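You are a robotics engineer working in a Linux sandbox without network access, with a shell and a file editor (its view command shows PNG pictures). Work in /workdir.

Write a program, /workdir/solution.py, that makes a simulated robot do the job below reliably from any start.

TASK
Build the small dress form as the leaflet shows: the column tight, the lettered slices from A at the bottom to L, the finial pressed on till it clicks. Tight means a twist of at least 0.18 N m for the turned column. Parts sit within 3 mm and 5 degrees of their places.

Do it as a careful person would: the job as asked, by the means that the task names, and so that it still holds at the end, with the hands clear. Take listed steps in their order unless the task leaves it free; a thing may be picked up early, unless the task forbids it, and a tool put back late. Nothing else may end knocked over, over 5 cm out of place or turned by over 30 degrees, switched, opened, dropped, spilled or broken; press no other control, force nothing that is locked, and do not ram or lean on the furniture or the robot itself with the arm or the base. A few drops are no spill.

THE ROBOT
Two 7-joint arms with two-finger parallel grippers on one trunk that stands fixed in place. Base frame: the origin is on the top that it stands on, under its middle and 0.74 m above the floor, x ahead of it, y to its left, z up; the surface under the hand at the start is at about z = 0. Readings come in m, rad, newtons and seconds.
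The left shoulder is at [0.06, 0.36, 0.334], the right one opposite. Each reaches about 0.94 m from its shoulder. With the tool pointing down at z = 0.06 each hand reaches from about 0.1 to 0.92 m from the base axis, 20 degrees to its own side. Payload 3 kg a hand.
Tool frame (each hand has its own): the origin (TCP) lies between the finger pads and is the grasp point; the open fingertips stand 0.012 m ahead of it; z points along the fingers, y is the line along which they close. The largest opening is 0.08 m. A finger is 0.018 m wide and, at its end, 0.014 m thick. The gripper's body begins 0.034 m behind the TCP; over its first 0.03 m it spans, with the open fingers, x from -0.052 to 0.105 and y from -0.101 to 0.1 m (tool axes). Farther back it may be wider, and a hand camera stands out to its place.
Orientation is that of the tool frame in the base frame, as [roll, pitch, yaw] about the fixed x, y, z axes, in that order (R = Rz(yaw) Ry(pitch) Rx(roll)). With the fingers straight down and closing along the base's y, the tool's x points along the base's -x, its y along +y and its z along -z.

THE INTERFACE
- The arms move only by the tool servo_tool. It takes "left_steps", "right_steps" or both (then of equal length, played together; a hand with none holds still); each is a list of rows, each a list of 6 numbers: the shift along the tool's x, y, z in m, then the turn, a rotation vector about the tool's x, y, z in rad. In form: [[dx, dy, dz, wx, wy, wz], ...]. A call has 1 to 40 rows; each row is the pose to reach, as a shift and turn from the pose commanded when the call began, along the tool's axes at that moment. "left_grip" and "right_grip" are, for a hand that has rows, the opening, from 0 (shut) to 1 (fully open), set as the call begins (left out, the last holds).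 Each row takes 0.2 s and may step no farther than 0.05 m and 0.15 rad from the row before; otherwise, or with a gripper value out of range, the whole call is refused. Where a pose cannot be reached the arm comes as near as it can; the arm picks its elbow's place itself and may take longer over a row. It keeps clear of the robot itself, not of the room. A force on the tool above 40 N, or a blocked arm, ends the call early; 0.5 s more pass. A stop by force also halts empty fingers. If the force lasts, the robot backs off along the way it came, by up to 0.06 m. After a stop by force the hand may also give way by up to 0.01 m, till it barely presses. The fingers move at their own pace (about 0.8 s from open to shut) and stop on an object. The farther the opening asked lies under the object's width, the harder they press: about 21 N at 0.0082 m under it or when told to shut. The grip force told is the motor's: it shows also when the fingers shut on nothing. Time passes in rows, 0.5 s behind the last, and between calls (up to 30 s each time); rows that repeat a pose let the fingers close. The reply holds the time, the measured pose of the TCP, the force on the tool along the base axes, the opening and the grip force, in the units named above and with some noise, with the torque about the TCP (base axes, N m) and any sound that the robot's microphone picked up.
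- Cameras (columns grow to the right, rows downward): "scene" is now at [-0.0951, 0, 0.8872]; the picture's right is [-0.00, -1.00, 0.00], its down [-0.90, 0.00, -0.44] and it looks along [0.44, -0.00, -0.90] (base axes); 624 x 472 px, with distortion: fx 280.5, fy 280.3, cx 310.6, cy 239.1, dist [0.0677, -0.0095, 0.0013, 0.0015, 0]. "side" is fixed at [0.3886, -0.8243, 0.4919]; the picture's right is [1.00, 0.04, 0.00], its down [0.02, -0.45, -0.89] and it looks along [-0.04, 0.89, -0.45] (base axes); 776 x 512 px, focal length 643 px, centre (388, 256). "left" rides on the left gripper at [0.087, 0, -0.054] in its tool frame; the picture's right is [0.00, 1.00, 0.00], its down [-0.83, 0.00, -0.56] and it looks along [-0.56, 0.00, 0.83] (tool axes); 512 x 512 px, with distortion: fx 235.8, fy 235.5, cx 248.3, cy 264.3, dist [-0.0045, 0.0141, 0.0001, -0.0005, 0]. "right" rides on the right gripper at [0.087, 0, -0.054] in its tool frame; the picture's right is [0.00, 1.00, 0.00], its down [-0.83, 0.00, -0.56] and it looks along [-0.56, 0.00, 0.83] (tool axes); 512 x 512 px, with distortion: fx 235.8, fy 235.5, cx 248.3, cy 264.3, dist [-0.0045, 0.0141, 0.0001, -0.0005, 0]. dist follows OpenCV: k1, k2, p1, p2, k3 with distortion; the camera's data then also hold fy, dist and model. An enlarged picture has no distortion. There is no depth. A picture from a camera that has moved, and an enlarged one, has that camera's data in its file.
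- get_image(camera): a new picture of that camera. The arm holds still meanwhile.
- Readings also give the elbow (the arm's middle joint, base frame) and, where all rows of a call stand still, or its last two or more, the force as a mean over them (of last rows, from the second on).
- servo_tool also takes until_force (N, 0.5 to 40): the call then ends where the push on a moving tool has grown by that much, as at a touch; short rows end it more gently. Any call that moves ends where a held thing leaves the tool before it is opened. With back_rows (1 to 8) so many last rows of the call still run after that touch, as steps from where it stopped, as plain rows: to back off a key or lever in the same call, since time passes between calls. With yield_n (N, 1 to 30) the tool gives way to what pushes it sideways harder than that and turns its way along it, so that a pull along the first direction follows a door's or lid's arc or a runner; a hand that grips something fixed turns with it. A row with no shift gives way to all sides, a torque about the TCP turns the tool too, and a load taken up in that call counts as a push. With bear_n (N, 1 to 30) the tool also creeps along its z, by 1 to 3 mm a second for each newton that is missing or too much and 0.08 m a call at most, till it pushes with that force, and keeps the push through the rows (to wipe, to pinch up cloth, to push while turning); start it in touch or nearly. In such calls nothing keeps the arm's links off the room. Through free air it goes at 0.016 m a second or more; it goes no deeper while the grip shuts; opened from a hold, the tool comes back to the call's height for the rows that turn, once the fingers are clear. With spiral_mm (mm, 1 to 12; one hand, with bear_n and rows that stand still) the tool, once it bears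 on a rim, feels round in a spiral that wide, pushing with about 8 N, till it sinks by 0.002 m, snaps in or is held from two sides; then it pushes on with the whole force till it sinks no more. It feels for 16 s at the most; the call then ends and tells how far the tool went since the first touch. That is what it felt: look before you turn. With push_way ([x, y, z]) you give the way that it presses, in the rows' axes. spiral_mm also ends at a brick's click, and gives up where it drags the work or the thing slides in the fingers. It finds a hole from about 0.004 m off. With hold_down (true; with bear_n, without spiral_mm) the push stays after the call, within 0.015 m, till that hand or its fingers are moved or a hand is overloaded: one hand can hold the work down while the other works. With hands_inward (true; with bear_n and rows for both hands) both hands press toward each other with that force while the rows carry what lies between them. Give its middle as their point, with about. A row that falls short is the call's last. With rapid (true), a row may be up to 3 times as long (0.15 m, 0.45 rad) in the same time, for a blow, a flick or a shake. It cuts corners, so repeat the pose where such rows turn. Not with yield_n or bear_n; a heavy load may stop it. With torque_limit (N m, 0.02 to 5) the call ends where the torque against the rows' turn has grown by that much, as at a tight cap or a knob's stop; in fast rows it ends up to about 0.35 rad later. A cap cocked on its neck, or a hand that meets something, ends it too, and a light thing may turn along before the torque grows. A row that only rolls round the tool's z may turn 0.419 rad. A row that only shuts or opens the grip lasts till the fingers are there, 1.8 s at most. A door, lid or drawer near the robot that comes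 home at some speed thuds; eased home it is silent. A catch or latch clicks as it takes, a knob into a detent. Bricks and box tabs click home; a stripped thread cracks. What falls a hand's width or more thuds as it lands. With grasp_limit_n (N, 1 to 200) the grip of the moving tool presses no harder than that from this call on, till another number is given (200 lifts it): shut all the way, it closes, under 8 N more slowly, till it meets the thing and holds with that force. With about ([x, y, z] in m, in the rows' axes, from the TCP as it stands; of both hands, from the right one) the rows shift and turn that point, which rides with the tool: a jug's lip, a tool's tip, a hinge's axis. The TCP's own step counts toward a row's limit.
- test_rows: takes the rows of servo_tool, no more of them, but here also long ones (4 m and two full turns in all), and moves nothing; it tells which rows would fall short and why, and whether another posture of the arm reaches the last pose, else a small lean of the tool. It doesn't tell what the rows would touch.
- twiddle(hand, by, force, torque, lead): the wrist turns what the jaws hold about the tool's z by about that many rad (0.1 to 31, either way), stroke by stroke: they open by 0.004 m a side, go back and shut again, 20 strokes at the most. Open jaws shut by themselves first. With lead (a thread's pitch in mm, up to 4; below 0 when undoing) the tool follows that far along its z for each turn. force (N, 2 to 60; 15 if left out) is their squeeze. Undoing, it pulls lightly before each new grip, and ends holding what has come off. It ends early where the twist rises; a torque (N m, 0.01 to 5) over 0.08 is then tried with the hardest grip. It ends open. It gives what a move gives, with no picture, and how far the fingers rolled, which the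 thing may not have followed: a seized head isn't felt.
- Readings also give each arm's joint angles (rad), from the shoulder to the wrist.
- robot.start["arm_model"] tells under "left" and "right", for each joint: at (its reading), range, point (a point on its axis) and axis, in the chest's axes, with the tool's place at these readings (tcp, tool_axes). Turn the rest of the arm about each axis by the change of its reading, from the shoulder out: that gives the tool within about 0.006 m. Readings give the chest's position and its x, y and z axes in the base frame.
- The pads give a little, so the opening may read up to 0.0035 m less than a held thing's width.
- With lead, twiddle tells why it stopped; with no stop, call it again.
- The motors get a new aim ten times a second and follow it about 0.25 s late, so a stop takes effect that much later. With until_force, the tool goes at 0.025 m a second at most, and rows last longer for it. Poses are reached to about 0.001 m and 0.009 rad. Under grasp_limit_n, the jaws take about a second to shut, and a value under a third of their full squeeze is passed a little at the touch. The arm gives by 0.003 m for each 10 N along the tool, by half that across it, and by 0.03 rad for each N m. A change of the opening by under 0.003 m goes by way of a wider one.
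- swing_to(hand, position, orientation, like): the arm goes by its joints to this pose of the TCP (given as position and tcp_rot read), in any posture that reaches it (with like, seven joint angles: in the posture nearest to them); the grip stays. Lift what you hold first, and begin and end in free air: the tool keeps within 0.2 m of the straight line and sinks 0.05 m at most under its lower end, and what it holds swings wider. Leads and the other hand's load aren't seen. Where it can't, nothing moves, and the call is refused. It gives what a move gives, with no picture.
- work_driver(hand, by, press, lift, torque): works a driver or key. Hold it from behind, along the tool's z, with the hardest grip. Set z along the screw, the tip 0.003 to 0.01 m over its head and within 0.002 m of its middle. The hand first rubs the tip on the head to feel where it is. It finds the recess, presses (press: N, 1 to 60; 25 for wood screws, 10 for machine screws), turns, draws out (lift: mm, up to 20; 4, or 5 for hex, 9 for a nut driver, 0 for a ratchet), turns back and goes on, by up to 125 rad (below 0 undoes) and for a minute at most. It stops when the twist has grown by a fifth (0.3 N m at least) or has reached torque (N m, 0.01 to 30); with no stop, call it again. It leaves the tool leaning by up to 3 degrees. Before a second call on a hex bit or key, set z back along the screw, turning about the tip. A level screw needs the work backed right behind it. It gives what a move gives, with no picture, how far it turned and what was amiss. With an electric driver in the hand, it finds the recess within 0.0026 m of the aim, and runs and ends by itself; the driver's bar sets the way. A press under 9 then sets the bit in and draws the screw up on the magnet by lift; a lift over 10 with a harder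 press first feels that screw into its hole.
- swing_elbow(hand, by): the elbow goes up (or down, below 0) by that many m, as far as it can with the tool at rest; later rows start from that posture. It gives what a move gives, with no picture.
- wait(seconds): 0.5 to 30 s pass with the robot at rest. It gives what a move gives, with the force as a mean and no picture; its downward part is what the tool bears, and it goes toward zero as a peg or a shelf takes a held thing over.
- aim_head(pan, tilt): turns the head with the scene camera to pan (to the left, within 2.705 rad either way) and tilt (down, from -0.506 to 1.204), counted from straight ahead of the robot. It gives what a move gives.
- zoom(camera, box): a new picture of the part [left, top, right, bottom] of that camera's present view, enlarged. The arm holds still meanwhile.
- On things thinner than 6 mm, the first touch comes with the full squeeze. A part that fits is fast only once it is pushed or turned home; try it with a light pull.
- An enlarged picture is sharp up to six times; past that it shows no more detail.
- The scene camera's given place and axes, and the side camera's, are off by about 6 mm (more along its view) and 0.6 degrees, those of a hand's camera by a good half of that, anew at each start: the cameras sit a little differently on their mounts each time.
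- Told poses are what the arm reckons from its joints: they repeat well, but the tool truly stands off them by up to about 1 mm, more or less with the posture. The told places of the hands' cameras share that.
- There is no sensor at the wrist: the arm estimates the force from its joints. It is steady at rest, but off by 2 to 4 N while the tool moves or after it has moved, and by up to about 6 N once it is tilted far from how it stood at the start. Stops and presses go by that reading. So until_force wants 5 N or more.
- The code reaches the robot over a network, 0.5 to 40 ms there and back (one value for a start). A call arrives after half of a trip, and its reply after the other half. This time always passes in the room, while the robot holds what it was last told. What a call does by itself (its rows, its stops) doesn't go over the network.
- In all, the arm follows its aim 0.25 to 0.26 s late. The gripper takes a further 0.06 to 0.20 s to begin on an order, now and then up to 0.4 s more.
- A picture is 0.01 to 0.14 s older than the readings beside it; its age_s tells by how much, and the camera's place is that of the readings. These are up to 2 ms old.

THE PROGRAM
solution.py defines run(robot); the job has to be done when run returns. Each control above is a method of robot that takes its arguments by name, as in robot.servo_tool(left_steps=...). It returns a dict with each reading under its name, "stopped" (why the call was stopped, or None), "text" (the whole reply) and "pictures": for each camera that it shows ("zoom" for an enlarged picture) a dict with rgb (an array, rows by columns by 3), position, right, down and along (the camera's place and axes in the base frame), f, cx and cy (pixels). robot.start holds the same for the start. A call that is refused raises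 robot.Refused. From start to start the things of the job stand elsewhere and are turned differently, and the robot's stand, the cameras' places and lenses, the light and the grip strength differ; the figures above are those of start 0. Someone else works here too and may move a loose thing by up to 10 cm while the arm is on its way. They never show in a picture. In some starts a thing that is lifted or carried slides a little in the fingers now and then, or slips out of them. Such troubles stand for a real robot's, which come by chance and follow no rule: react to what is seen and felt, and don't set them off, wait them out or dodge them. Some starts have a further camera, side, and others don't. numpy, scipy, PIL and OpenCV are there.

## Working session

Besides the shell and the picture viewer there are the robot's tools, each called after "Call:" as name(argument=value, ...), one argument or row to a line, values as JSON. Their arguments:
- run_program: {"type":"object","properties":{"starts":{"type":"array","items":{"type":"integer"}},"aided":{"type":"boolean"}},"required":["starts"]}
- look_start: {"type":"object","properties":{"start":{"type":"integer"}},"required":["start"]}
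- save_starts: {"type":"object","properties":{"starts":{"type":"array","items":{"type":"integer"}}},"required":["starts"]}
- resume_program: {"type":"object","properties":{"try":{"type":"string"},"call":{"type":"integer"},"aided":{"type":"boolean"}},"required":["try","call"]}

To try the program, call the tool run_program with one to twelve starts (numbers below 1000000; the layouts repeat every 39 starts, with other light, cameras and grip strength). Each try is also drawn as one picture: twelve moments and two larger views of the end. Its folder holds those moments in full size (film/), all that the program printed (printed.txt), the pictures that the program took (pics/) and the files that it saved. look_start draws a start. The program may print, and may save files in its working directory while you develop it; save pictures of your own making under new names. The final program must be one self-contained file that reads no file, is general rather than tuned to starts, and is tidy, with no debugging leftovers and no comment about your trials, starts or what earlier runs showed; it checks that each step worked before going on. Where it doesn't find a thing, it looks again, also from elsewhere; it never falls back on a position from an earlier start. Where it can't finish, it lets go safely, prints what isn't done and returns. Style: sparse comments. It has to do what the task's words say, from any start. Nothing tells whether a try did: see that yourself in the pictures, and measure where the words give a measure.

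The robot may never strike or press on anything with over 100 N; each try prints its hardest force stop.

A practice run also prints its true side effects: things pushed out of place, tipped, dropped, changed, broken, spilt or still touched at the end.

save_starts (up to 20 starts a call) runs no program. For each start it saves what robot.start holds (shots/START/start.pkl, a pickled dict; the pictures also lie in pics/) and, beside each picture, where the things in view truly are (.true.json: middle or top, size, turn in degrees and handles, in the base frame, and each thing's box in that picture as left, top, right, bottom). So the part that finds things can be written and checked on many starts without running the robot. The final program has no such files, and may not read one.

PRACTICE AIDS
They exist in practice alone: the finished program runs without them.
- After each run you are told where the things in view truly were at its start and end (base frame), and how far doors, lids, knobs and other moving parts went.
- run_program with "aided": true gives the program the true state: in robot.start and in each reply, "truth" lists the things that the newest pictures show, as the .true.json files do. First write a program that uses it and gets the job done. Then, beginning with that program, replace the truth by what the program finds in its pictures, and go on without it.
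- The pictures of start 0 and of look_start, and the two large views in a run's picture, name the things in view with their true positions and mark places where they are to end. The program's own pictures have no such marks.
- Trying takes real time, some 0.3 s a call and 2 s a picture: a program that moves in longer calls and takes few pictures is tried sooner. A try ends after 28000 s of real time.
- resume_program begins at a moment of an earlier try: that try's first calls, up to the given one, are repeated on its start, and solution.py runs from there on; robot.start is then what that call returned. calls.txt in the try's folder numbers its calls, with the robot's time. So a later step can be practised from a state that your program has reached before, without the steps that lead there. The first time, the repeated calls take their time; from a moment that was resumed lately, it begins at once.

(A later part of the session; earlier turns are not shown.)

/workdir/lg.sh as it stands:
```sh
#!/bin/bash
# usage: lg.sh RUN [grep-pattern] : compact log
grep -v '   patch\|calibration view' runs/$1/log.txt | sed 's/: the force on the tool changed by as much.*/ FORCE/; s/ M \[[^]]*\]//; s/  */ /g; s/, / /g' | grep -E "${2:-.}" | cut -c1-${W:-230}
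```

Call:
run_program(
  starts=[0,1,2,3,6,24],
  aided=true,
)

```text
start 0: the program crashed; ended at 207 s after 204 calls; force stops 0; side effects: df column is still touched; picture: runs/011_start0/film.png
truly, at the start (base frame, m): form foot middle [0.386, 0.033, 0.022], turned -92.0 degrees; column collar middle [0.149, 0.033, 0.005], turned -37.0 degrees; hip plate middle [0.499, 0.021, 0.011], turned -99.0 degrees; form slice middle [0.327, 0.205, 0.01], turned -94.0 degrees; form slice middle [0.145, -0.217, 0.01], turned -155.0 degrees; form slice middle [0.233, 0.172, 0.01], turned 80.0 degrees; form slice middle [0.35, -0.163, 0.01], turned -96.0 degrees; form slice middle [0.524, 0.29, 0.01], turned -88.0 degrees; form slice middle [0.57, -0.25, 0.01], turned 63.0 degrees; form slice middle [0.472, 0.177, 0.01], turned 6.0 degrees; form slice middle [0.256, -0.157, 0.01], turned 110.0 degrees; form slice middle [0.381, 0.314, 0.01], turned 79.0 degrees; form slice middle [0.281, -0.302, 0.01], turned 76.0 degrees; form slice middle [0.255, 0.078, 0.01], turned 165.0 degrees; form slice middle [0.486, -0.09, 0.011], turned -110.0 degrees; form neck middle [0.473, 0.362, 0.019], turned 3.0 degrees
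truly, at the end (base frame, m): form foot middle [0.387, 0.033, 0.022], turned -92.0 degrees; column collar middle [0.387, 0.033, 0.027], turned -15.0 degrees; hip plate middle [0.499, 0.021, 0.011], turned -99.0 degrees; form slice middle [0.327, 0.205, 0.01], turned -94.0 degrees; form slice middle [0.145, -0.217, 0.01], turned -155.0 degrees; form slice middle [0.233, 0.172, 0.01], turned 80.0 degrees; form slice middle [0.35, -0.163, 0.01], turned -96.0 degrees; form slice middle [0.524, 0.29, 0.01], turned -88.0 degrees; form slice middle [0.57, -0.25, 0.01], turned 63.0 degrees; form slice middle [0.472, 0.177, 0.01], turned 6.0 degrees; form slice middle [0.256, -0.157, 0.01], turned 110.0 degrees; form slice middle [0.381, 0.314, 0.01], turned 79.0 degrees; form slice middle [0.281, -0.302, 0.01], turned 76.0 degrees; form slice middle [0.255, 0.078, 0.01], turned 165.0 degrees; form slice middle [0.486, -0.09, 0.011], turned -110.0 degrees; form neck middle [0.473, 0.362, 0.019], turned 3.0 degrees
T: the column does not come tight
Traceback (most recent call last):
  File "solution.py", line 1631, in run
    builder.build()
    ~~~~~~~~~~~~~^^
  File "solution.py", line 1616, in build
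    self.step(todo[0])
    ~~~~~~~~~^^^^^^^^^
  File "solution.py", line 1607, in step
    return self.carry_out(name, self.plan(name))
                                ~~~~~~~~~^^^^^^
  File "solution.py", line 1251, in plan
    plan = self.best_move(name, self.targets(name), True)
  File "solution.py", line 1205, in best_move
    choice = [g for g in grips(name, self.loose[name]) if g.firm or not final]
                                     ~~~~~~~~~~^^^^^^
KeyError: 'column'

start 1: the program crashed; ended at 237 s after 236 calls; force stops 0; side effects: df column is still touched; picture: runs/011_start1/film.png
truly, at the start (base frame, m): form foot middle [0.371, 0.14, 0.022], turned -83.0 degrees; column collar middle [0.363, 0.509, 0.005], turned -135.0 degrees; hip plate middle [0.492, 0.14, 0.011], turned -98.0 degrees; form slice middle [0.366, 0.305, 0.01], turned -109.0 degrees; form slice middle [0.119, -0.111, 0.01], turned -137.0 degrees; form slice middle [0.264, 0.362, 0.01], turned 179.0 degrees; form slice middle [0.377, 0.01, 0.01], turned 21.0 degrees; form slice middle [0.468, 0.43, 0.01], turned 155.0 degrees; form slice middle [0.488, -0.127, 0.01], turned -33.0 degrees; form slice middle [0.484, 0.28, 0.01], turned 126.0 degrees; form slice middle [0.279, -0.024, 0.01], turned -89.0 degrees; form slice middle [0.364, 0.414, 0.01], turned -77.0 degrees; form slice middle [0.371, -0.121, 0.01], turned -57.0 degrees; form slice middle [0.251, 0.247, 0.01], turned 76.0 degrees; form slice middle [0.488, 0.023, 0.011], turned -45.0 degrees; form neck middle [0.23, 0.461, 0.019], turned 36.0 degrees
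truly, at the end (base frame, m): form foot middle [0.369, 0.14, 0.022], turned -94.0 degrees; column collar middle [0.369, 0.14, 0.027], turned 145.0 degrees; hip plate middle [0.492, 0.14, 0.011], turned -98.0 degrees; form slice middle [0.366, 0.305, 0.01], turned -109.0 degrees; form slice middle [0.119, -0.111, 0.01], turned -137.0 degrees; form slice middle [0.264, 0.362, 0.01], turned 179.0 degrees; form slice middle [0.42, -0.021, 0.01], turned 0.0 degrees; form slice middle [0.468, 0.43, 0.01], turned 155.0 degrees; form slice middle [0.488, -0.127, 0.01], turned -33.0 degrees; form slice middle [0.484, 0.28, 0.01], turned 126.0 degrees; form slice middle [0.279, -0.024, 0.01], turned -89.0 degrees; form slice middle [0.364, 0.414, 0.01], turned -77.0 degrees; form slice middle [0.371, -0.121, 0.01], turned -57.0 degrees; form slice middle [0.251, 0.247, 0.01], turned 76.0 degrees; form slice middle [0.488, 0.023, 0.011], turned -45.0 degrees; form neck middle [0.23, 0.461, 0.019], turned 36.0 degrees
T: the column does not come tight
Traceback (most recent call last):
  File "solution.py", line 1631, in run
    builder.build()
    ~~~~~~~~~~~~~^^
  File "solution.py", line 1616, in build
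    self.step(todo[0])
    ~~~~~~~~~^^^^^^^^^
  File "solution.py", line 1607, in step
    return self.carry_out(name, self.plan(name))
                                ~~~~~~~~~^^^^^^
  File "solution.py", line 1251, in plan
    plan = self.best_move(name, self.targets(name), True)
  File "solution.py", line 1205, in best_move
    choice = [g for g in grips(name, self.loose[name]) if g.firm or not final]
                                     ~~~~~~~~~~^^^^^^
KeyError: 'column'

start 2: the program ran to its end; ended at 188 s after 165 calls; force stops 0; side effects: none; picture: runs/011_start2/film.png
truly, at the start (base frame, m): form foot middle [0.362, 0.132, 0.022], turned 176.0 degrees; column collar middle [0.192, 0.151, 0.005], turned -28.0 degrees; hip plate middle [0.482, 0.144, 0.011], turned -110.0 degrees; form slice middle [0.362, 0.293, 0.01], turned -101.0 degrees; form slice middle [0.211, -0.147, 0.01], turned 122.0 degrees; form slice middle [0.249, 0.405, 0.01], turned -89.0 degrees; form slice middle [0.325, 0.01, 0.01], turned -155.0 degrees; form slice middle [0.467, 0.403, 0.01], turned 164.0 degrees; form slice middle [0.497, -0.148, 0.01], turned -109.0 degrees; form slice middle [0.453, 0.306, 0.01], turned 120.0 degrees; form slice middle [0.122, -0.028, 0.01], turned 77.0 degrees; form slice middle [0.362, 0.437, 0.01], turned -73.0 degrees; form slice middle [0.375, -0.109, 0.01], turned 143.0 degrees; form slice middle [0.179, 0.239, 0.01], turned 60.0 degrees; form slice middle [0.48, 0.04, 0.011], turned 107.0 degrees; form neck middle [0.201, 0.498, 0.019], turned -175.0 degrees
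truly, at the end (base frame, m): form foot middle [0.362, 0.132, 0.022], turned 176.0 degrees; column collar middle [0.362, 0.132, 0.027], turned -52.0 degrees; hip plate middle [0.416, -0.014, 0.02], turned 44.0 degrees; form slice middle [0.362, 0.293, 0.01], turned -101.0 degrees; form slice middle [0.211, -0.147, 0.01], turned 122.0 degrees; form slice middle [0.249, 0.405, 0.01], turned -89.0 degrees; form slice middle [0.325, 0.01, 0.01], turned -155.0 degrees; form slice middle [0.467, 0.403, 0.01], turned 164.0 degrees; form slice middle [0.497, -0.148, 0.01], turned -109.0 degrees; form slice middle [0.453, 0.306, 0.01], turned 120.0 degrees; form slice middle [0.122, -0.028, 0.01], turned 77.0 degrees; form slice middle [0.362, 0.437, 0.01], turned -73.0 degrees; form slice middle [0.427, -0.061, 0.01], turned 149.0 degrees; form slice middle [0.179, 0.239, 0.01], turned 60.0 degrees; form slice middle [0.48, 0.04, 0.011], turned 107.0 degrees; form neck middle [0.201, 0.498, 0.019], turned -175.0 degrees
T: the left hand was stopped on its way
T: the left hand was stopped on its way
T: hip has moved or fallen
T: no hand can get at hip
T: no hand can get at hip
T: no hand can get at hip
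T: no hand can get at hip
T: no hand can get at hip
T: no hand can get at hip
T: no hand can get at hip
T: no hand can get at hip
T: no hand can get at hip
T: no hand can get at hip
no hand can get at hip
real 356 cpu 15

start 3: the program ran to its end; ended at 189 s after 161 calls; force stops 0; side effects: none; picture: runs/011_start3/film.png
truly, at the start (base frame, m): form foot middle [0.46, 0.081, 0.022], turned -173.0 degrees; column collar middle [0.273, -0.068, 0.005], turned 163.0 degrees; hip plate middle [0.454, 0.405, 0.011], turned 11.0 degrees; form slice middle [0.335, 0.19, 0.01], turned -176.0 degrees; form slice middle [0.164, -0.194, 0.01], turned -84.0 degrees; form slice middle [0.197, 0.389, 0.01], turned 158.0 degrees; form slice middle [0.358, -0.06, 0.01], turned 105.0 degrees; form slice middle [0.5, 0.309, 0.01], turned -123.0 degrees; form slice middle [0.408, -0.197, 0.01], turned 64.0 degrees; form slice middle [0.428, 0.201, 0.01], turned 115.0 degrees; form slice middle [0.158, 0.001, 0.01], turned 52.0 degrees; form slice middle [0.361, 0.3, 0.01], turned -97.0 degrees; form slice middle [0.306, -0.257, 0.01], turned 148.0 degrees; form slice middle [0.163, 0.118, 0.01], turned -130.0 degrees; form slice middle [0.493, -0.114, 0.011], turned 8.0 degrees; form neck middle [0.29, 0.331, 0.019], turned 28.0 degrees
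truly, at the end (base frame, m): form foot middle [0.46, 0.079, 0.022], turned -179.0 degrees; column collar middle [0.46, 0.079, 0.027], turned 173.0 degrees; hip plate middle [0.454, 0.405, 0.011], turned 11.0 degrees; form slice middle [0.335, 0.19, 0.01], turned -176.0 degrees; form slice middle [0.164, -0.194, 0.01], turned -84.0 degrees; form slice middle [0.197, 0.389, 0.01], turned 158.0 degrees; form slice middle [0.358, -0.06, 0.01], turned 105.0 degrees; form slice middle [0.5, 0.309, 0.01], turned -123.0 degrees; form slice middle [0.408, -0.197, 0.01], turned 64.0 degrees; form slice middle [0.428, 0.201, 0.01], turned 115.0 degrees; form slice middle [0.158, 0.001, 0.01], turned 52.0 degrees; form slice middle [0.361, 0.3, 0.01], turned -97.0 degrees; form slice middle [0.306, -0.257, 0.01], turned 148.0 degrees; form slice middle [0.163, 0.118, 0.01], turned -130.0 degrees; form slice middle [0.493, -0.114, 0.011], turned 8.0 degrees; form neck middle [0.29, 0.331, 0.019], turned 28.0 degrees
T: column has moved or fallen
T: column lies otherwise than thought
T: column lies otherwise than thought
T: column lies otherwise than thought
T: column lies otherwise than thought
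T: column lies otherwise than thought
T: column lies otherwise than thought
T: column lies otherwise than thought
T: column lies otherwise than thought
T: column lies otherwise than thought
T: column lies otherwise than thought
T: column lies otherwise than thought
T: column lies otherwise than thought
column lies otherwise than thought
real 318 cpu 12

start 6: the program ran to its end; ended at 206 s after 169 calls; force stops 0; side effects: none; picture: runs/011_start6/film.png
truly, at the start (base frame, m): form foot middle [0.354, 0.446, 0.022], turned -95.0 degrees; column collar middle [0.279, 0.3, 0.005], turned 86.0 degrees; hip plate middle [0.49, 0.446, 0.011], turned -76.0 degrees; form slice middle [0.373, 0.576, 0.01], turned -87.0 degrees; form slice middle [0.221, 0.15, 0.01], turned -98.0 degrees; form slice middle [0.184, 0.74, 0.01], turned 1.0 degrees; form slice middle [0.373, 0.276, 0.01], turned -165.0 degrees; form slice middle [0.481, 0.688, 0.01], turned 153.0 degrees; form slice middle [0.521, 0.169, 0.01], turned 48.0 degrees; form slice middle [0.483, 0.601, 0.01], turned 98.0 degrees; form slice middle [0.157, 0.249, 0.01], turned -13.0 degrees; form slice middle [0.318, 0.681, 0.01], turned 19.0 degrees; form slice middle [0.359, 0.166, 0.01], turned -21.0 degrees; form slice middle [0.137, 0.562, 0.01], turned 146.0 degrees; form slice middle [0.463, 0.257, 0.011], turned -114.0 degrees; form neck middle [0.272, 0.871, 0.019], turned -86.0 degrees
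truly, at the end (base frame, m): form foot middle [0.356, 0.448, 0.022], turned -97.0 degrees; column collar middle [0.356, 0.448, 0.027], turned 129.0 degrees; hip plate middle [0.49, 0.446, 0.011], turned -76.0 degrees; form slice middle [0.373, 0.576, 0.01], turned -87.0 degrees; form slice middle [0.221, 0.15, 0.01], turned -98.0 degrees; form slice middle [0.184, 0.74, 0.01], turned 1.0 degrees; form slice middle [0.373, 0.276, 0.01], turned -165.0 degrees; form slice middle [0.481, 0.688, 0.01], turned 153.0 degrees; form slice middle [0.521, 0.169, 0.01], turned 48.0 degrees; form slice middle [0.483, 0.601, 0.01], turned 98.0 degrees; form slice middle [0.157, 0.249, 0.01], turned -13.0 degrees; form slice middle [0.318, 0.681, 0.01], turned 19.0 degrees; form slice middle [0.359, 0.166, 0.01], turned -21.0 degrees; form slice middle [0.137, 0.562, 0.01], turned 146.0 degrees; form slice middle [0.463, 0.257, 0.011], turned -114.0 degrees; form neck middle [0.272, 0.871, 0.019], turned -86.0 degrees
T: column has moved or fallen
T: column lies otherwise than thought
T: column lies otherwise than thought
T: column lies otherwise than thought
T: column lies otherwise than thought
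T: column lies otherwise than thought
T: column lies otherwise than thought
T: column lies otherwise than thought
T: column lies otherwise than thought
T: column lies otherwise than thought
T: column lies otherwise than thought
T: column lies otherwise than thought
column lies otherwise than thought
real 353 cpu 13

start 24: the program crashed; ended at 205 s after 194 calls; force stops 0; side effects: df column is still touched; picture: runs/011_start24/film.png
truly, at the start (base frame, m): form foot middle [0.22, 0.037, 0.022], turned -173.0 degrees; column collar middle [0.501, -0.02, 0.005], turned -115.0 degrees; hip plate middle [0.409, 0.064, 0.011], turned -34.0 degrees; form slice middle [0.396, 0.191, 0.01], turned 147.0 degrees; form slice middle [0.17, -0.189, 0.01], turned -163.0 degrees; form slice middle [0.233, 0.397, 0.01], turned -87.0 degrees; form slice middle [0.433, -0.117, 0.01], turned -97.0 degrees; form slice middle [0.455, 0.336, 0.01], turned -98.0 degrees; form slice middle [0.485, -0.261, 0.01], turned 30.0 degrees; form slice middle [0.491, 0.186, 0.01], turned -96.0 degrees; form slice middle [0.156, -0.085, 0.01], turned -86.0 degrees; form slice middle [0.347, 0.337, 0.01], turned -27.0 degrees; form slice middle [0.339, -0.235, 0.01], turned -107.0 degrees; form slice middle [0.271, 0.189, 0.01], turned 48.0 degrees; form slice middle [0.502, -0.104, 0.011], turned 106.0 degrees; form neck middle [0.312, 0.435, 0.019], turned 86.0 degrees
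truly, at the end (base frame, m): form foot middle [0.217, 0.036, 0.022], turned 128.0 degrees; column collar middle [0.217, 0.036, 0.027], turned 164.0 degrees; hip plate middle [0.409, 0.064, 0.011], turned -34.0 degrees; form slice middle [0.396, 0.191, 0.01], turned 147.0 degrees; form slice middle [0.17, -0.189, 0.01], turned -163.0 degrees; form slice middle [0.233, 0.397, 0.01], turned -87.0 degrees; form slice middle [0.433, -0.117, 0.01], turned -97.0 degrees; form slice middle [0.455, 0.336, 0.01], turned -98.0 degrees; form slice middle [0.485, -0.261, 0.01], turned 30.0 degrees; form slice middle [0.491, 0.186, 0.01], turned -96.0 degrees; form slice middle [0.156, -0.085, 0.01], turned -86.0 degrees; form slice middle [0.347, 0.337, 0.01], turned -27.0 degrees; form slice middle [0.339, -0.235, 0.01], turned -107.0 degrees; form slice middle [0.271, 0.189, 0.01], turned 48.0 degrees; form slice middle [0.502, -0.104, 0.011], turned 106.0 degrees; form neck middle [0.312, 0.435, 0.019], turned 86.0 degrees
T: the column does not come tight
Traceback (most recent call last):
  File "solution.py", line 1631, in run
    builder.build()
    ~~~~~~~~~~~~~^^
  File "solution.py", line 1616, in build
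    self.step(todo[0])
    ~~~~~~~~~^^^^^^^^^
  File "solution.py", line 1607, in step
    return self.carry_out(name, self.plan(name))
                                ~~~~~~~~~^^^^^^
  File "solution.py", line 1251, in plan
    plan = self.best_move(name, self.targets(name), True)
  File "solution.py", line 1205, in best_move
    choice = [g for g in grips(name, self.loose[name]) if g.firm or not final]
                                     ~~~~~~~~~~^^^^^^
KeyError: 'column'
```

```bash
cd /workdir; ls runs | tail -6; free -m
```

```text
011_start0
011_start1
011_start2
011_start24
011_start3
011_start6
               total        used        free      shared  buff/cache   available
Mem:            3984         341        3584          13         281        3643
Swap:              0           0           0
```

```bash
cd /workdir; for s in 0 1 2 3 6 24; do echo == $s; ./lg.sh 011_start$s 'stroke|tight|LEFT col' | cut -c7- | tr '\n' ';'; echo; done; grep -A60 'LEFT column' runs/011_start3/log.txt | sed 's/, / /g; s/  */ /g' | cut -c1-170 | sed -n 28,62p
```

```text
== 0
 LEFT collar -0.0 of 22.1 [0.2 -0.2 -0.0 -3.1 -0.9 1.3]; LEFT column 4.5 of 12.1 [-0.5 -0.6 4.5 0.6 2.8 2.3]; stroke 2.21 height 5.1 twist 0.1; stroke 2.21 height 4.4 twist 0.06; stroke 2.21 height 3.5 twist -0.0; stroke 2.21 height 2.7 twist 0.11; stroke 2.2 height 1.8 twist -0.05; stroke 1.53 height 1.1 twist 0.21; tight -0.65 height 0.3 twist 0.12; stroke -1.83 height 0.2 twist -0.06; stroke -1.81 height 0.0 twist -0.1; stroke -1.8 height 0.2 twist -0.04; stroke -1.83 height 0.1 twist 0.01; stroke -1.8 height 0.1 twist -0.02; stroke -1.82 height 0.0 twist 0.01; stroke -1.76 height 0.3 twist -0.21; stroke -1.89 height 0.3 twist -0.15; stroke -1.82 height 0.2 twist 0.07; stroke -1.82 height 0.0 twist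 -0.15; stroke -1.86 height 0.0 twist -0.11; stroke -1.8 height 0.3 twist -0.1; TROUBLE Trouble the column does not come tight;
== 1
 LEFT collar 0.4 of 22.1 [0.4 0.2 0.4 -3.9 0.3 3.1]; LEFT column 4.8 of 12.1 [-0.6 0.0 4.8 -2.9 -2.0 -3.7]; stroke -0.61 height 5.2 twist 0.14; stroke 2.0 height 4.8 twist 0.03; stroke -1.8 height 4.0 twist 0.15; stroke 1.46 height 4.0 twist 0.11; stroke 0.73 height 3.5 twist 0.19; stroke 2.01 height 2.7 twist -0.12; stroke -0.85 height 2.1 twist 0.14; stroke -1.83 height 1.6 twist 0.09; stroke 2.0 height 1.6 twist 0.03; stroke -0.35 height 0.7 twist 0.21; tight -0.86 height 0.5 twist 0.1; stroke -2.0 height 0.8 twist 0.12; tight -1.38 height 0.8 twist 0.06; stroke -2.08 height 0.6 twist -0.36; stroke -2.09 height 0.6 twist 0.0; stroke -2.09 height 0.4 twist 0.09; stroke -2.08 height 0.5 twist 0.04; stroke -2.09 height 0.4 twist -0.07; stroke -2.1 height 0.3 twist -0.02; stroke -2.1 height 0.3 twist -0.08; TROUBLE Trouble the column does not come tight;
== 2
 LEFT collar 0.4 of 22.1 [0.4 0.2 0.4 -0.3 0.1 0.7]; LEFT column 5.3 of 12.1 [-0.3 0.4 5.3 -2.2 0.5 0.0]; stroke 2.2 height 5.1 twist -0.02; stroke 2.21 height 4.6 twist -0.03; stroke 2.2 height 3.5 twist 0.08; stroke 2.2 height 2.8 twist 0.02; stroke 2.21 height 2.1 twist 0.04; stroke 2.2 height 1.3 twist 0.11; tight -0.97 height 0.2 twist 0.31;
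== 3
 LEFT collar 0.1 of 22.1 [-0.5 -0.1 0.1 0.8 1.5 -0.6]; LEFT column 4.9 of 12.1 [0.5 -0.4 4.9 -2.1 -5.4 -0.7]; stroke 2.41 height 4.8 twist -0.07; stroke 2.41 height 3.9 twist 0.12; stroke 2.41 height 3.3 twist 0.06; stroke 2.41 height 2.5 twist 0.04; stroke 2.4 height 1.5 twist 0.1;
== 6
 LEFT collar 1.2 of 22.1 [-0.3 0.3 1.2 -0.9 -2.6 2.7]; LEFT column 4.9 of 12.1 [0.5 0.8 4.9 -0.4 -0.1 -0.5]; stroke 2.2 height 4.5 twist 0.12; stroke 2.21 height 3.6 twist 0.01; stroke 2.2 height 2.8 twist -0.11; stroke 2.2 height 2.1 twist 0.1; stroke 2.2 height 1.5 twist 0.07;
== 24
 LEFT collar 20.8 of 22.1 [-0.3 -0.9 20.8 0.6 1.0 -0.3]; LEFT collar 0.4 of 22.1 [0.3 -0.3 0.4 -0.4 0.0 -0.3]; LEFT column 5.0 of 12.1 [0.1 0.1 5.0 1.9 -0.6 -0.7]; stroke -2.42 height 5.2 twist 0.22; stroke 0.6 height 4.7 twist -0.1; stroke 0.04 height 4.2 twist 0.13; stroke 0.61 height 3.3 twist -0.01; stroke 0.6 height 2.7 twist -0.08; stroke 0.6 height 1.9 twist -0.04; stroke 0.6 height 0.9 twist 0.05; stroke -3.38 height 0.1 twist -0.16; stroke -3.51 height 0.2 twist -0.06; stroke -3.49 height 0.3 twist -0.1; stroke -3.48 height 0.4 twist -0.1; stroke -3.49 height 0.5 twist -0.1; stroke -3.48 height 0.4 twist -0.08; stroke -3.49 height 0.4 twist -0.18; stroke -3.49 height 0.6 twist -0.28; stroke -2.1 height 0.5 twist -0.17; stroke -3.5 height 0.6 twist -0.17; stroke -3.5 height 0.6 twist -0.2; TROUBLE Trouble the column does not come tight;
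[ 196] 102.6 l servo [458.8 79.2 83.0] yaw 0.52 gap 37.6 F [1.0 0.2 0.0] M [0.01 0.14 -0.1]
[ 197] 103.5 l servo [458.8 79.2 83.0] yaw 0.52 gap 25.6 F [1.3 0.1 0.1] M [0.01 0.18 -0.14]
[ 203] 106.2 l servo [459.1 78.9 82.2] yaw 2.69 gap 25.2 F [1.0 1.7 -0.7] M [-0.15 0.15 -0.06]
[ 203] stroke 2.41 height 2.5 twist 0.04
[ 204] 107.3 l servo [459.0 78.8 82.1] yaw 2.69 gap 37.2 F [0.3 0.5 -0.9] M [-0.1 0.0 -0.05]
[ 207] 110.1 l servo [458.7 79.8 82.5] yaw 0.62 gap 37.2 F [-0.2 0.2 0.2] M [-0.06 0.03 -0.08]
[ 208] 111.0 l servo [458.7 79.3 82.6] yaw 0.52 gap 37.2 F [0.8 0.6 -0.2] M [-0.2 0.17 -0.1]
[ 210] measure 14 column 0.6 [459.6 79.1 33.2] yaw 119.9 up [0.002 0.004 1.0] moved [-0.2 -0.9 0.2 2.8 -3.7 0.0] TRUE []
[ 211] 111.8 l servo [459.8 79.2 82.2] yaw 0.52 gap 37.2 F [0.7 0.6 -0.3] M [-0.15 0.15 -0.12]
[ 213] 112.7 l servo [459.7 79.4 82.1] yaw 0.52 gap 25.6 F [0.1 1.0 -0.2] M [-0.1 0.14 -0.1]
[ 223] 116.2 l servo [459.4 79.2 81.6] yaw 2.70 gap 25.6 F [-0.1 1.0 -0.6] M [-0.05 0.09 -0.02]
[ 223] stroke 2.4 height 1.5 twist 0.1
[ 226] 117.9 l servo [459.6 78.7 81.7] yaw 2.70 gap 37.6 F [0.4 -0.6 -0.1] M [-0.12 0.06 -0.04]
[ 229] 120.6 l servo [459.3 78.5 82.4] yaw 0.62 gap 37.6 F [1.0 0.2 0.3] M [-0.15 0.14 -0.14]
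[ 230] 121.5 l servo [459.5 79.0 82.1] yaw 0.51 gap 37.6 F [-0.3 -0.2 0.7] M [-0.11 0.09 -0.06]
[ 231] measure 15 column 0.37 [457.7 77.8 33.6] yaw 119.5 up [0.03 0.007 1.0] moved [0.0 1.7 1.1 26.2 -9.6 0.1] TRUE []
[ 231] TROUBLE Lost column has moved or fallen
[ 234] 124.1 l swing [419.6 81.1 440.5] yaw -0.00 gap 37.6 F [-0.4 -0.8 -1.2] M [0.16 0.08 -0.09]
[ 237] measure 16 column 0.69 [460.0 78.6 31.1] yaw -0.0 up [0.002 -0.0 1.0] moved [-0.4 -2.5 -0.6 0.2 1.6 -0.0] TRUE []
[ 237] PLAN column left 0.0 grip 0 final True [460.4 81.1 31.7] yaw -180.0 up [0.0 0.0 1.0]
[ 238] 125.7 l servo [419.9 81.3 440.0] yaw -0.00 gap 41.6 F [-0.5 -0.5 -0.7] M [0.15 0.02 -0.11]
[ 240] 128.1 l swing [460.0 79.0 125.1] yaw -1.31 gap 41.6 F [0.2 -0.4 0.1] M [-0.11 0.1 -0.02]
[ 242] measure 17 column 0.5 [460.0 80.4 32.4] yaw 172.5 up [0.005 -0.034 0.999] moved [0.3 -1.8 1.4 -32.9 -8.0 -0.1] TRUE []
[ 242] TROUBLE Trouble column lies otherwise than thought
[ 242] PLAN column right 0.0 grip 0 final True [460.4 81.1 31.7] yaw 90.0 up [0.0 0.0 1.0]
[ 243] 129.3 r servo [447.3 -547.3 403.7] yaw -0.45 gap 40.8 F [-1.6 1.0 1.8] M [-0.03 -0.16 0.14]
[ 246] 131.9 l swing [447.0 547.2 404.1] yaw 0.45 gap 41.6 F [-0.8 0.6 -0.9] M [-0.24 -0.12 0.0]
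[ 249] 134.6 r swing [460.4 79.1 126.8] yaw 1.73 gap 40.8 F [0.9 1.0 1.1] M [-0.08 -0.04 0.02]
[ 250] measure 18 column 0.64 [460.4 79.4 32.9] yaw 98.8 up [-0.001 0.001 1.0] moved [-1.0 -0.3 0.5 -1.3 35.3 0.0] TRUE []
[ 250] TROUBLE Trouble column lies otherwise than thought
[ 250] PLAN column left 0.0 grip 0 final True [460.4 81.1 31.7] yaw -22.5 up [0.0 0.0 1.0]
[ 251] 135.5 l servo [447.0 547.2 404.1] yaw 0.45 gap 41.6 F [-1.2 -0.4 -0.5] M [0.0 -0.04 0.02]
[ 254] 138.4 r swing [446.7 -547.6 403.7] yaw -0.45 gap 40.8 F [0.4 1.2 0.1] M [-0.15 0.11 0.03]
[ 255] 140.8 l swing [460.2 79.6 126.4] yaw -0.50 gap 41.6 F [1.5 -0.1 0.2] M [-0.02 0.2 0.02]
```

```bash
cd /workdir && wc -l src/* exp/dev.py && cat src/a_head.py src/b_shape.py src/c_parts.py
```

```text
   99 src/a_head.py
  101 src/b_shape.py
   58 src/c_parts.py
  235 src/d_view.py
  288 src/e_arm.py
  125 src/f_room.py
   59 src/g_grips.py
  169 src/h_survey.py
  132 src/i_plan.py
  368 src/j_build.py
   37 exp/dev.py
 1671 total
"""Builds the dress form: collar, column, hip plate, slices A to L, neck, ring and finial."""
import contextlib
import copy
import functools
import itertools
from collections import Counter, namedtuple

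import cv2
import numpy as np
from scipy import ndimage
from scipy.optimize import least_squares
from scipy.spatial.transform import Rotation

MM = 0.001
HANDS = ("left", "right")
SLICES = tuple("ABCDEFGHIJKL")
# Shares of a part's edges that must be found in a picture.
LIKELY, SURE = 0.4, 0.55
ORDER = ("collar", "column", "hip") + SLICES + ("neck", "ring", "finial")


class Trouble(Exception):
    """A step did not work."""


class NoWay(Trouble):
    """A hand cannot get there."""


class Lost(Trouble):
    """A part is not where it was thought to be; the arguments are its name and its last place."""

    def __str__(self):
        return f"{self.args[0]} has moved or fallen"


# ---------------------------------------------------------------- poses (4 x 4)

def pose(place=(0, 0, 0), turn=None):
    T = np.eye(4)
    T[:3, 3] = place
    if turn is not None:
        turn = np.asarray(turn, float)
        T[:3, :3] = turn if turn.ndim == 2 else cv2.Rodrigues(turn)[0]
    return T


def shift(x=0.0, y=0.0, z=0.0):
    return pose((x, y, z))


def spin(yaw):
    return pose(turn=(0, 0, yaw))


def inv(T):
    return pose(-T[:3, :3].T @ T[:3, 3], T[:3, :3].T)


def apply(T, points):
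    return np.asarray(points) @ T[:3, :3].T + T[:3, 3]


def rotvec(T):
    return Rotation.from_matrix(T[:3, :3]).as_rotvec()


def yaw_of(T):
    return np.arctan2(T[1, 0], T[0, 0])


def tilt_of(T):
    return np.arccos(np.clip(T[2, 2], -1, 1))


def wrap(angle):
    return (angle + np.pi) % (2 * np.pi) - np.pi


def norm(v):
    return np.sqrt(np.sum(np.square(v), -1))


def unit(v):
    return v / np.maximum(norm(v), 1e-12)[..., None]


def apart(A, B):
    return norm(A[:3, 3] - B[:3, 3]), norm(rotvec(inv(A) @ B))


def between(A, B, t):
    return pose(A[:3, 3] + t * (B[:3, 3] - A[:3, 3]), (A @ pose(turn=t * rotvec(inv(A) @ B)))[:3, :3])


def grid(*axes):
    return np.stack(np.meshgrid(*axes, indexing="ij"), -1).reshape(-1, len(axes))


# ---------------------------------------------------------------- shapes of the parts

class Solid:
    """An outline swept upward along a profile of (scale, height) pairs; lengths in mm."""
    SIDES = 64

    def __init__(self, profile, outline=(1, 1, 1, 2), x=0.0):
        self.half, self.front, self.back, self.power = outline
        self.profile = np.array(profile, float) * MM
        self.at = np.array([x * MM, 0.0])
        angles = np.arange(self.SIDES + 1) * 2 * np.pi / self.SIDES
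        rays = np.c_[np.cos(angles) * self.half, np.sin(angles) * (self.front + self.back) / 2]
        self.curve = rays / self.gauge(rays)[:, None]
        self.tangent = unit(self.curve[np.r_[1:self.SIDES + 1, 1]] - self.curve[np.r_[-2, :self.SIDES]])

    def gauge(self, xy):
        depth = np.where(xy[..., 1] < 0, self.front, self.back)
        return (abs(xy[..., 0] / self.half) ** self.power + abs(xy[..., 1] / depth) ** self.power) ** (1 / self.power)

    def surface(self, level, side):
        level, side = np.broadcast_arrays(level, side)
        scale, z = (np.interp(level, np.arange(len(self.profile)), c) for c in self.profile.T)
        x, y = (np.interp(side, np.arange(self.SIDES + 1), c) for c in self.curve.T)
        return np.stack([self.at[0] + scale * x, scale * y, z], -1)

    def rings(self):
        return self.surface(np.arange(len(self.profile))[:, None], np.arange(self.SIDES + 1))

    def holds(self, points):
        scale, z = self.profile.T
        inside = (points[..., 2] > z[0]) & (points[..., 2] < z[-1])
        p = points[inside]
        inside[inside] = self.gauge(p[:, :2] - self.at) < 0.995 * np.interp(p[:, 2], z, scale)
        return inside

    def edges(self, eye):
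        """Level, side and direction of points on the rims and the silhouette as seen from eye."""
        rings = self.rings()
        along = np.c_[self.tangent, np.zeros(self.SIDES + 1)]
        rise = np.diff(rings, axis=0)
        cap = np.broadcast_to([0.0, 0.0, 1.0], (1,) + along.shape)
        normals = np.concatenate([-cap, unit(np.cross(along, rise)), cap])
        sight = unit(eye - rings)
        below, above = np.sum(normals[:-1] * sight, -1), np.sum(normals[1:] * sight, -1)
        sharp = np.sum(np.cross(normals[1:], normals[:-1]) * along, -1) > 0.8
        level, side = np.nonzero(((below * above < 0) | (sharp & (below > 0.12) & (above > 0.12)))[:, :-1])
        stride = np.clip(np.round(1.2 * MM / norm(rings[:, 1] - rings[:, 0])), 1, 6).astype(int)
        keep = side % stride[level] == 0
        found = [(level[keep], side[keep], along[side[keep]])]
        for k, s in zip(*np.nonzero(above[:-1, :-1] * above[:-1, 1:] < 0)):
            n = int(norm(rise[k, s]) / (1.3 * MM))
            share = above[k, s] / (above[k, s] - above[k, s + 1])
            found.append((k + (np.arange(n) + 0.5) / max(n, 1), np.full(n, s + share), np.tile(unit(rise[k, s]), (n, 1))))
        return [np.concatenate(column) for column in zip(*found)]


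class Shape:
    """A part: its solids, the lines on its top face, and the height at which the next part sits."""

    def __init__(self, colour, solids, marks=()):
        self.colour, self.solids, self.body = colour, solids, solids[0]
        self.seat = self.body.profile[-1, 1]
        self.height = max(s.profile[-1, 1] for s in solids)
        self.round = self.body.half == 1
        self.radius = self.body.half * self.body.profile[:, 0].max()
        self.points = np.concatenate([s.rings()[:, :-1:4].reshape(-1, 3) for s in solids])
        self.bands = [np.r_[a, b][::2] for s in solids for a, b in zip(s.rings(), s.rings()[1:])]
        self.marks = [np.c_[np.reshape(m, (-1, 2)) * MM, np.full(np.size(m) // 2, self.seat)] for m in marks]
        points, ways = [np.zeros((0, 3))], [np.zeros((0, 3))]
        for mark in self.marks:
            for a, b in zip(mark, np.roll(mark, -1, 0)):
                n = max(1, int(norm(b - a) / (1.3 * MM)))
                points.append(a + (b - a) * ((np.arange(n) + 1) / (n + 1))[:, None])
                ways.append(np.tile(unit(b - a), (n, 1)))
        self.mark_edges = np.concatenate(points), np.concatenate(ways)

    def resting(self, place, turn):
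        """The pose, so turned, with the middle over place and the lowest point on its level."""
        x, y, _ = apply(turn, (0, 0, self.seat / 2))
        return pose(np.subtract(place, (x, y, apply(turn, self.points)[:, 2].min()))) @ turn

    def hides(self, points, eye):
        steps = (0.8 + 0.6 * np.arange(36) + 0.04 * np.arange(36) ** 2) * MM
        trail = points[:, None] + unit(eye - points)[:, None] * steps[:, None]
        return np.any([s.holds(trail).any(1) for s in self.solids], 0)

    def edges(self, eye):
        found = [self.mark_edges]
        for solid in self.solids:
            level, side, ways = solid.edges(eye)
            found.append((solid.surface(level, side), ways))
        points, ways = (np.concatenate(column) for column in zip(*found))
        seen = ~self.hides(points, eye)
        return points[seen], ways[seen]


def circle(radius):
    angles = np.arange(24) * np.pi / 12
    return radius * np.c_[np.cos(angles), np.sin(angles)]


# Outlines of the printed letters on the slices' tops: x, y pairs in tenths of a mm.
LETTERS = {
    "A": [[-81, -134, -20, 33, 20, 34, 80, -134, 47, -134, 32, -91, -32, -92, -47, -134],
          [-25, -66, 25, -66, 0, 8]],
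    "B": [[-68, -134, -68, 33, 25, 33, 55, 25, 69, 7, 71, -15, 62, -35, 41, -45, 64, -52, 78, -70, 80, -95, 72,
           -117, 51, -129, 28, -134],
          [-34, -109, 32, -108, 46, -96, 46, -77, 40, -65, 26, -58, -34, -58],
          [-35, -34, 25, -34, 37, -22, 36, -3, 29, 4, 15, 8, -34, 8]],
    "C": [[-24, -134, -54, -119, -71, -95, -78, -60, -75, -16, -59, 12, -33, 29, 8, 35, 42, 29, 66, 12, 79, -12,
           49, -19, 36, -1, 19, 8, -4, 9, -23, 3, -36, -10, -43, -30, -44, -56, -40, -81, -27, -102, -5, -111, 17,
           -111, 35, -103, 52, -80, 81, -91, 64, -116, 35, -133, 9, -137]],
    "D": [[-71, -134, -72, 33, 4, 32, 30, 26, 52, 12, 69, -9, 77, -42, 73, -77, 59, -105, 39, -123, 12, -133],
          [-39, -110, 6, -108, 24, -98, 38, -80, 44, -52, 41, -28, 32, -10, 15, 3, -7, 9, -39, 8]],
    "E": [[-67, -136, -68, 38, 69, 38, 70, 10, -33, 11, -32, -34, 61, -35, 61, -62, -33, -62, -32, -109, 74, -109,
           74, -137]],
    "F": [[-57, -140, -58, 33, 70, 33, 69, 7, -23, 7, -23, -50, 67, -50, 67, -76, -23, -76, -23, -141]],
    "G": [[-34, -125, -59, -108, -74, -79, -76, -38, -68, -8, -50, 14, -25, 26, 13, 30, 44, 21, 63, 5, 71, -10, 44,
           -18, 32, -4, 15, 5, -4, 5, -20, 1, -34, -11, -44, -30, -45, -70, -35, -92, -15, -105, 23, -105, 47, -95,
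           47, -69, 9, -69, 10, -46, 74, -47, 75, -55, 75, -106, 53, -120, 25, -129, -6, -130]],
    "H": [[-70, -136, -71, -125, -70, 31, -38, 31, -38, -35, -27, -37, 37, -37, 39, -22, 39, 31, 71, 31, 71, -136,
           44, -136, 38, -133, 39, -63, -38, -63, -38, -136]],
    "I": [[-18, -139, -19, 35, 17, 35, 17, -139]],
    "J": [[-34, -135, -53, -121, -64, -93, -31, -88, -20, -110, -1, -114, 14, -108, 20, -92, 20, 8, -14, 8, -15,
           34, 53, 34, 53, -92, 47, -115, 34, -130, 14, -138, -9, -140]],
    "K": [[-72, -134, -73, 32, -39, 33, -39, -44, 38, 33, 77, 33, 7, -37, 84, -134, 44, -134, -16, -56, -39, -73,
           -39, -134]],
    "L": [[-112, -88, -240, -87, -241, 86, -206, 86, -206, -61, -112, -61]],
}
# Half length, depth to the front and depth to the back of the oval plates, in mm.
OVALS = {"hip": (41, 24, 27), "A": (43, 26, 29), "B": (43.5, 26, 30.5), "C": (42, 25.5, 28.5), "D": (38.5, 24, 25),
         "E": (34, 22.5, 21), "F": (30, 21, 18.5), "G": (32, 23, 19.5), "H": (35, 27, 21.5), "I": (37.5, 33, 23),
         "J": (39.5, 29, 24), "K": (44.5, 21.5, 22.5), "L": (31, 15.5, 18)}


def peg(radius, base, top, x=0.0, bevel=1.15):
    return Solid([(radius, base), (radius, top - 1.7 * bevel), (radius - bevel, top)], x=x)


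def plate(name):
    top = 13.5 if name == "hip" else 12.5
    pegs = [peg(5, top, top + 9.1)] if name == "L" else [peg(4.47, top, top + 7.2, 15), peg(2.97, top, top + 7.2, -15)]
    return Shape("brown" if name == "hip" else "tan", [Solid([(1, 0), (1, top)], OVALS[name] + (2.36,))] + pegs,
                 [np.array(line) / 10 for line in LETTERS.get(name, ())])


SHAPES = {
    "foot": Shape("black", [Solid([(57.8, 0), (57.8, 7), (56.8, 8.6), (43.2, 12.9), (29.6, 17.3), (16, 21.6)]),
                            peg(4, 21.6, 43.7, bevel=1)]),
    "collar": Shape("brass", [Solid([(14.4, 0), (15, 0.6), (15, 9.4), (14.4, 10)])], [circle(4.8)]),
    "column": Shape("brown", [Solid([(13.2, 0), (13.6, 21.4), (9.4, 29.3), (8.4, 34.4), (13.6, 43.6), (13.6, 50)]),
                              peg(5, 50, 60)]),
    "neck": Shape("tan", [Solid([(14, 0), (12.5, 7), (12, 20)]), peg(3, 20, 38, bevel=0.8)]),
    "ring": Shape("red", [Solid([(12.9, 0), (13.5, 0.6), (13.5, 7.4), (12.9, 8)])], [circle(3.7)]),
    "finial": Shape("brown", [Solid([(8.5, 0), (8.5, 12.3), (7, 17.4), (2.4, 22.7)])]),
    **{name: plate(name) for name in OVALS},
}
```

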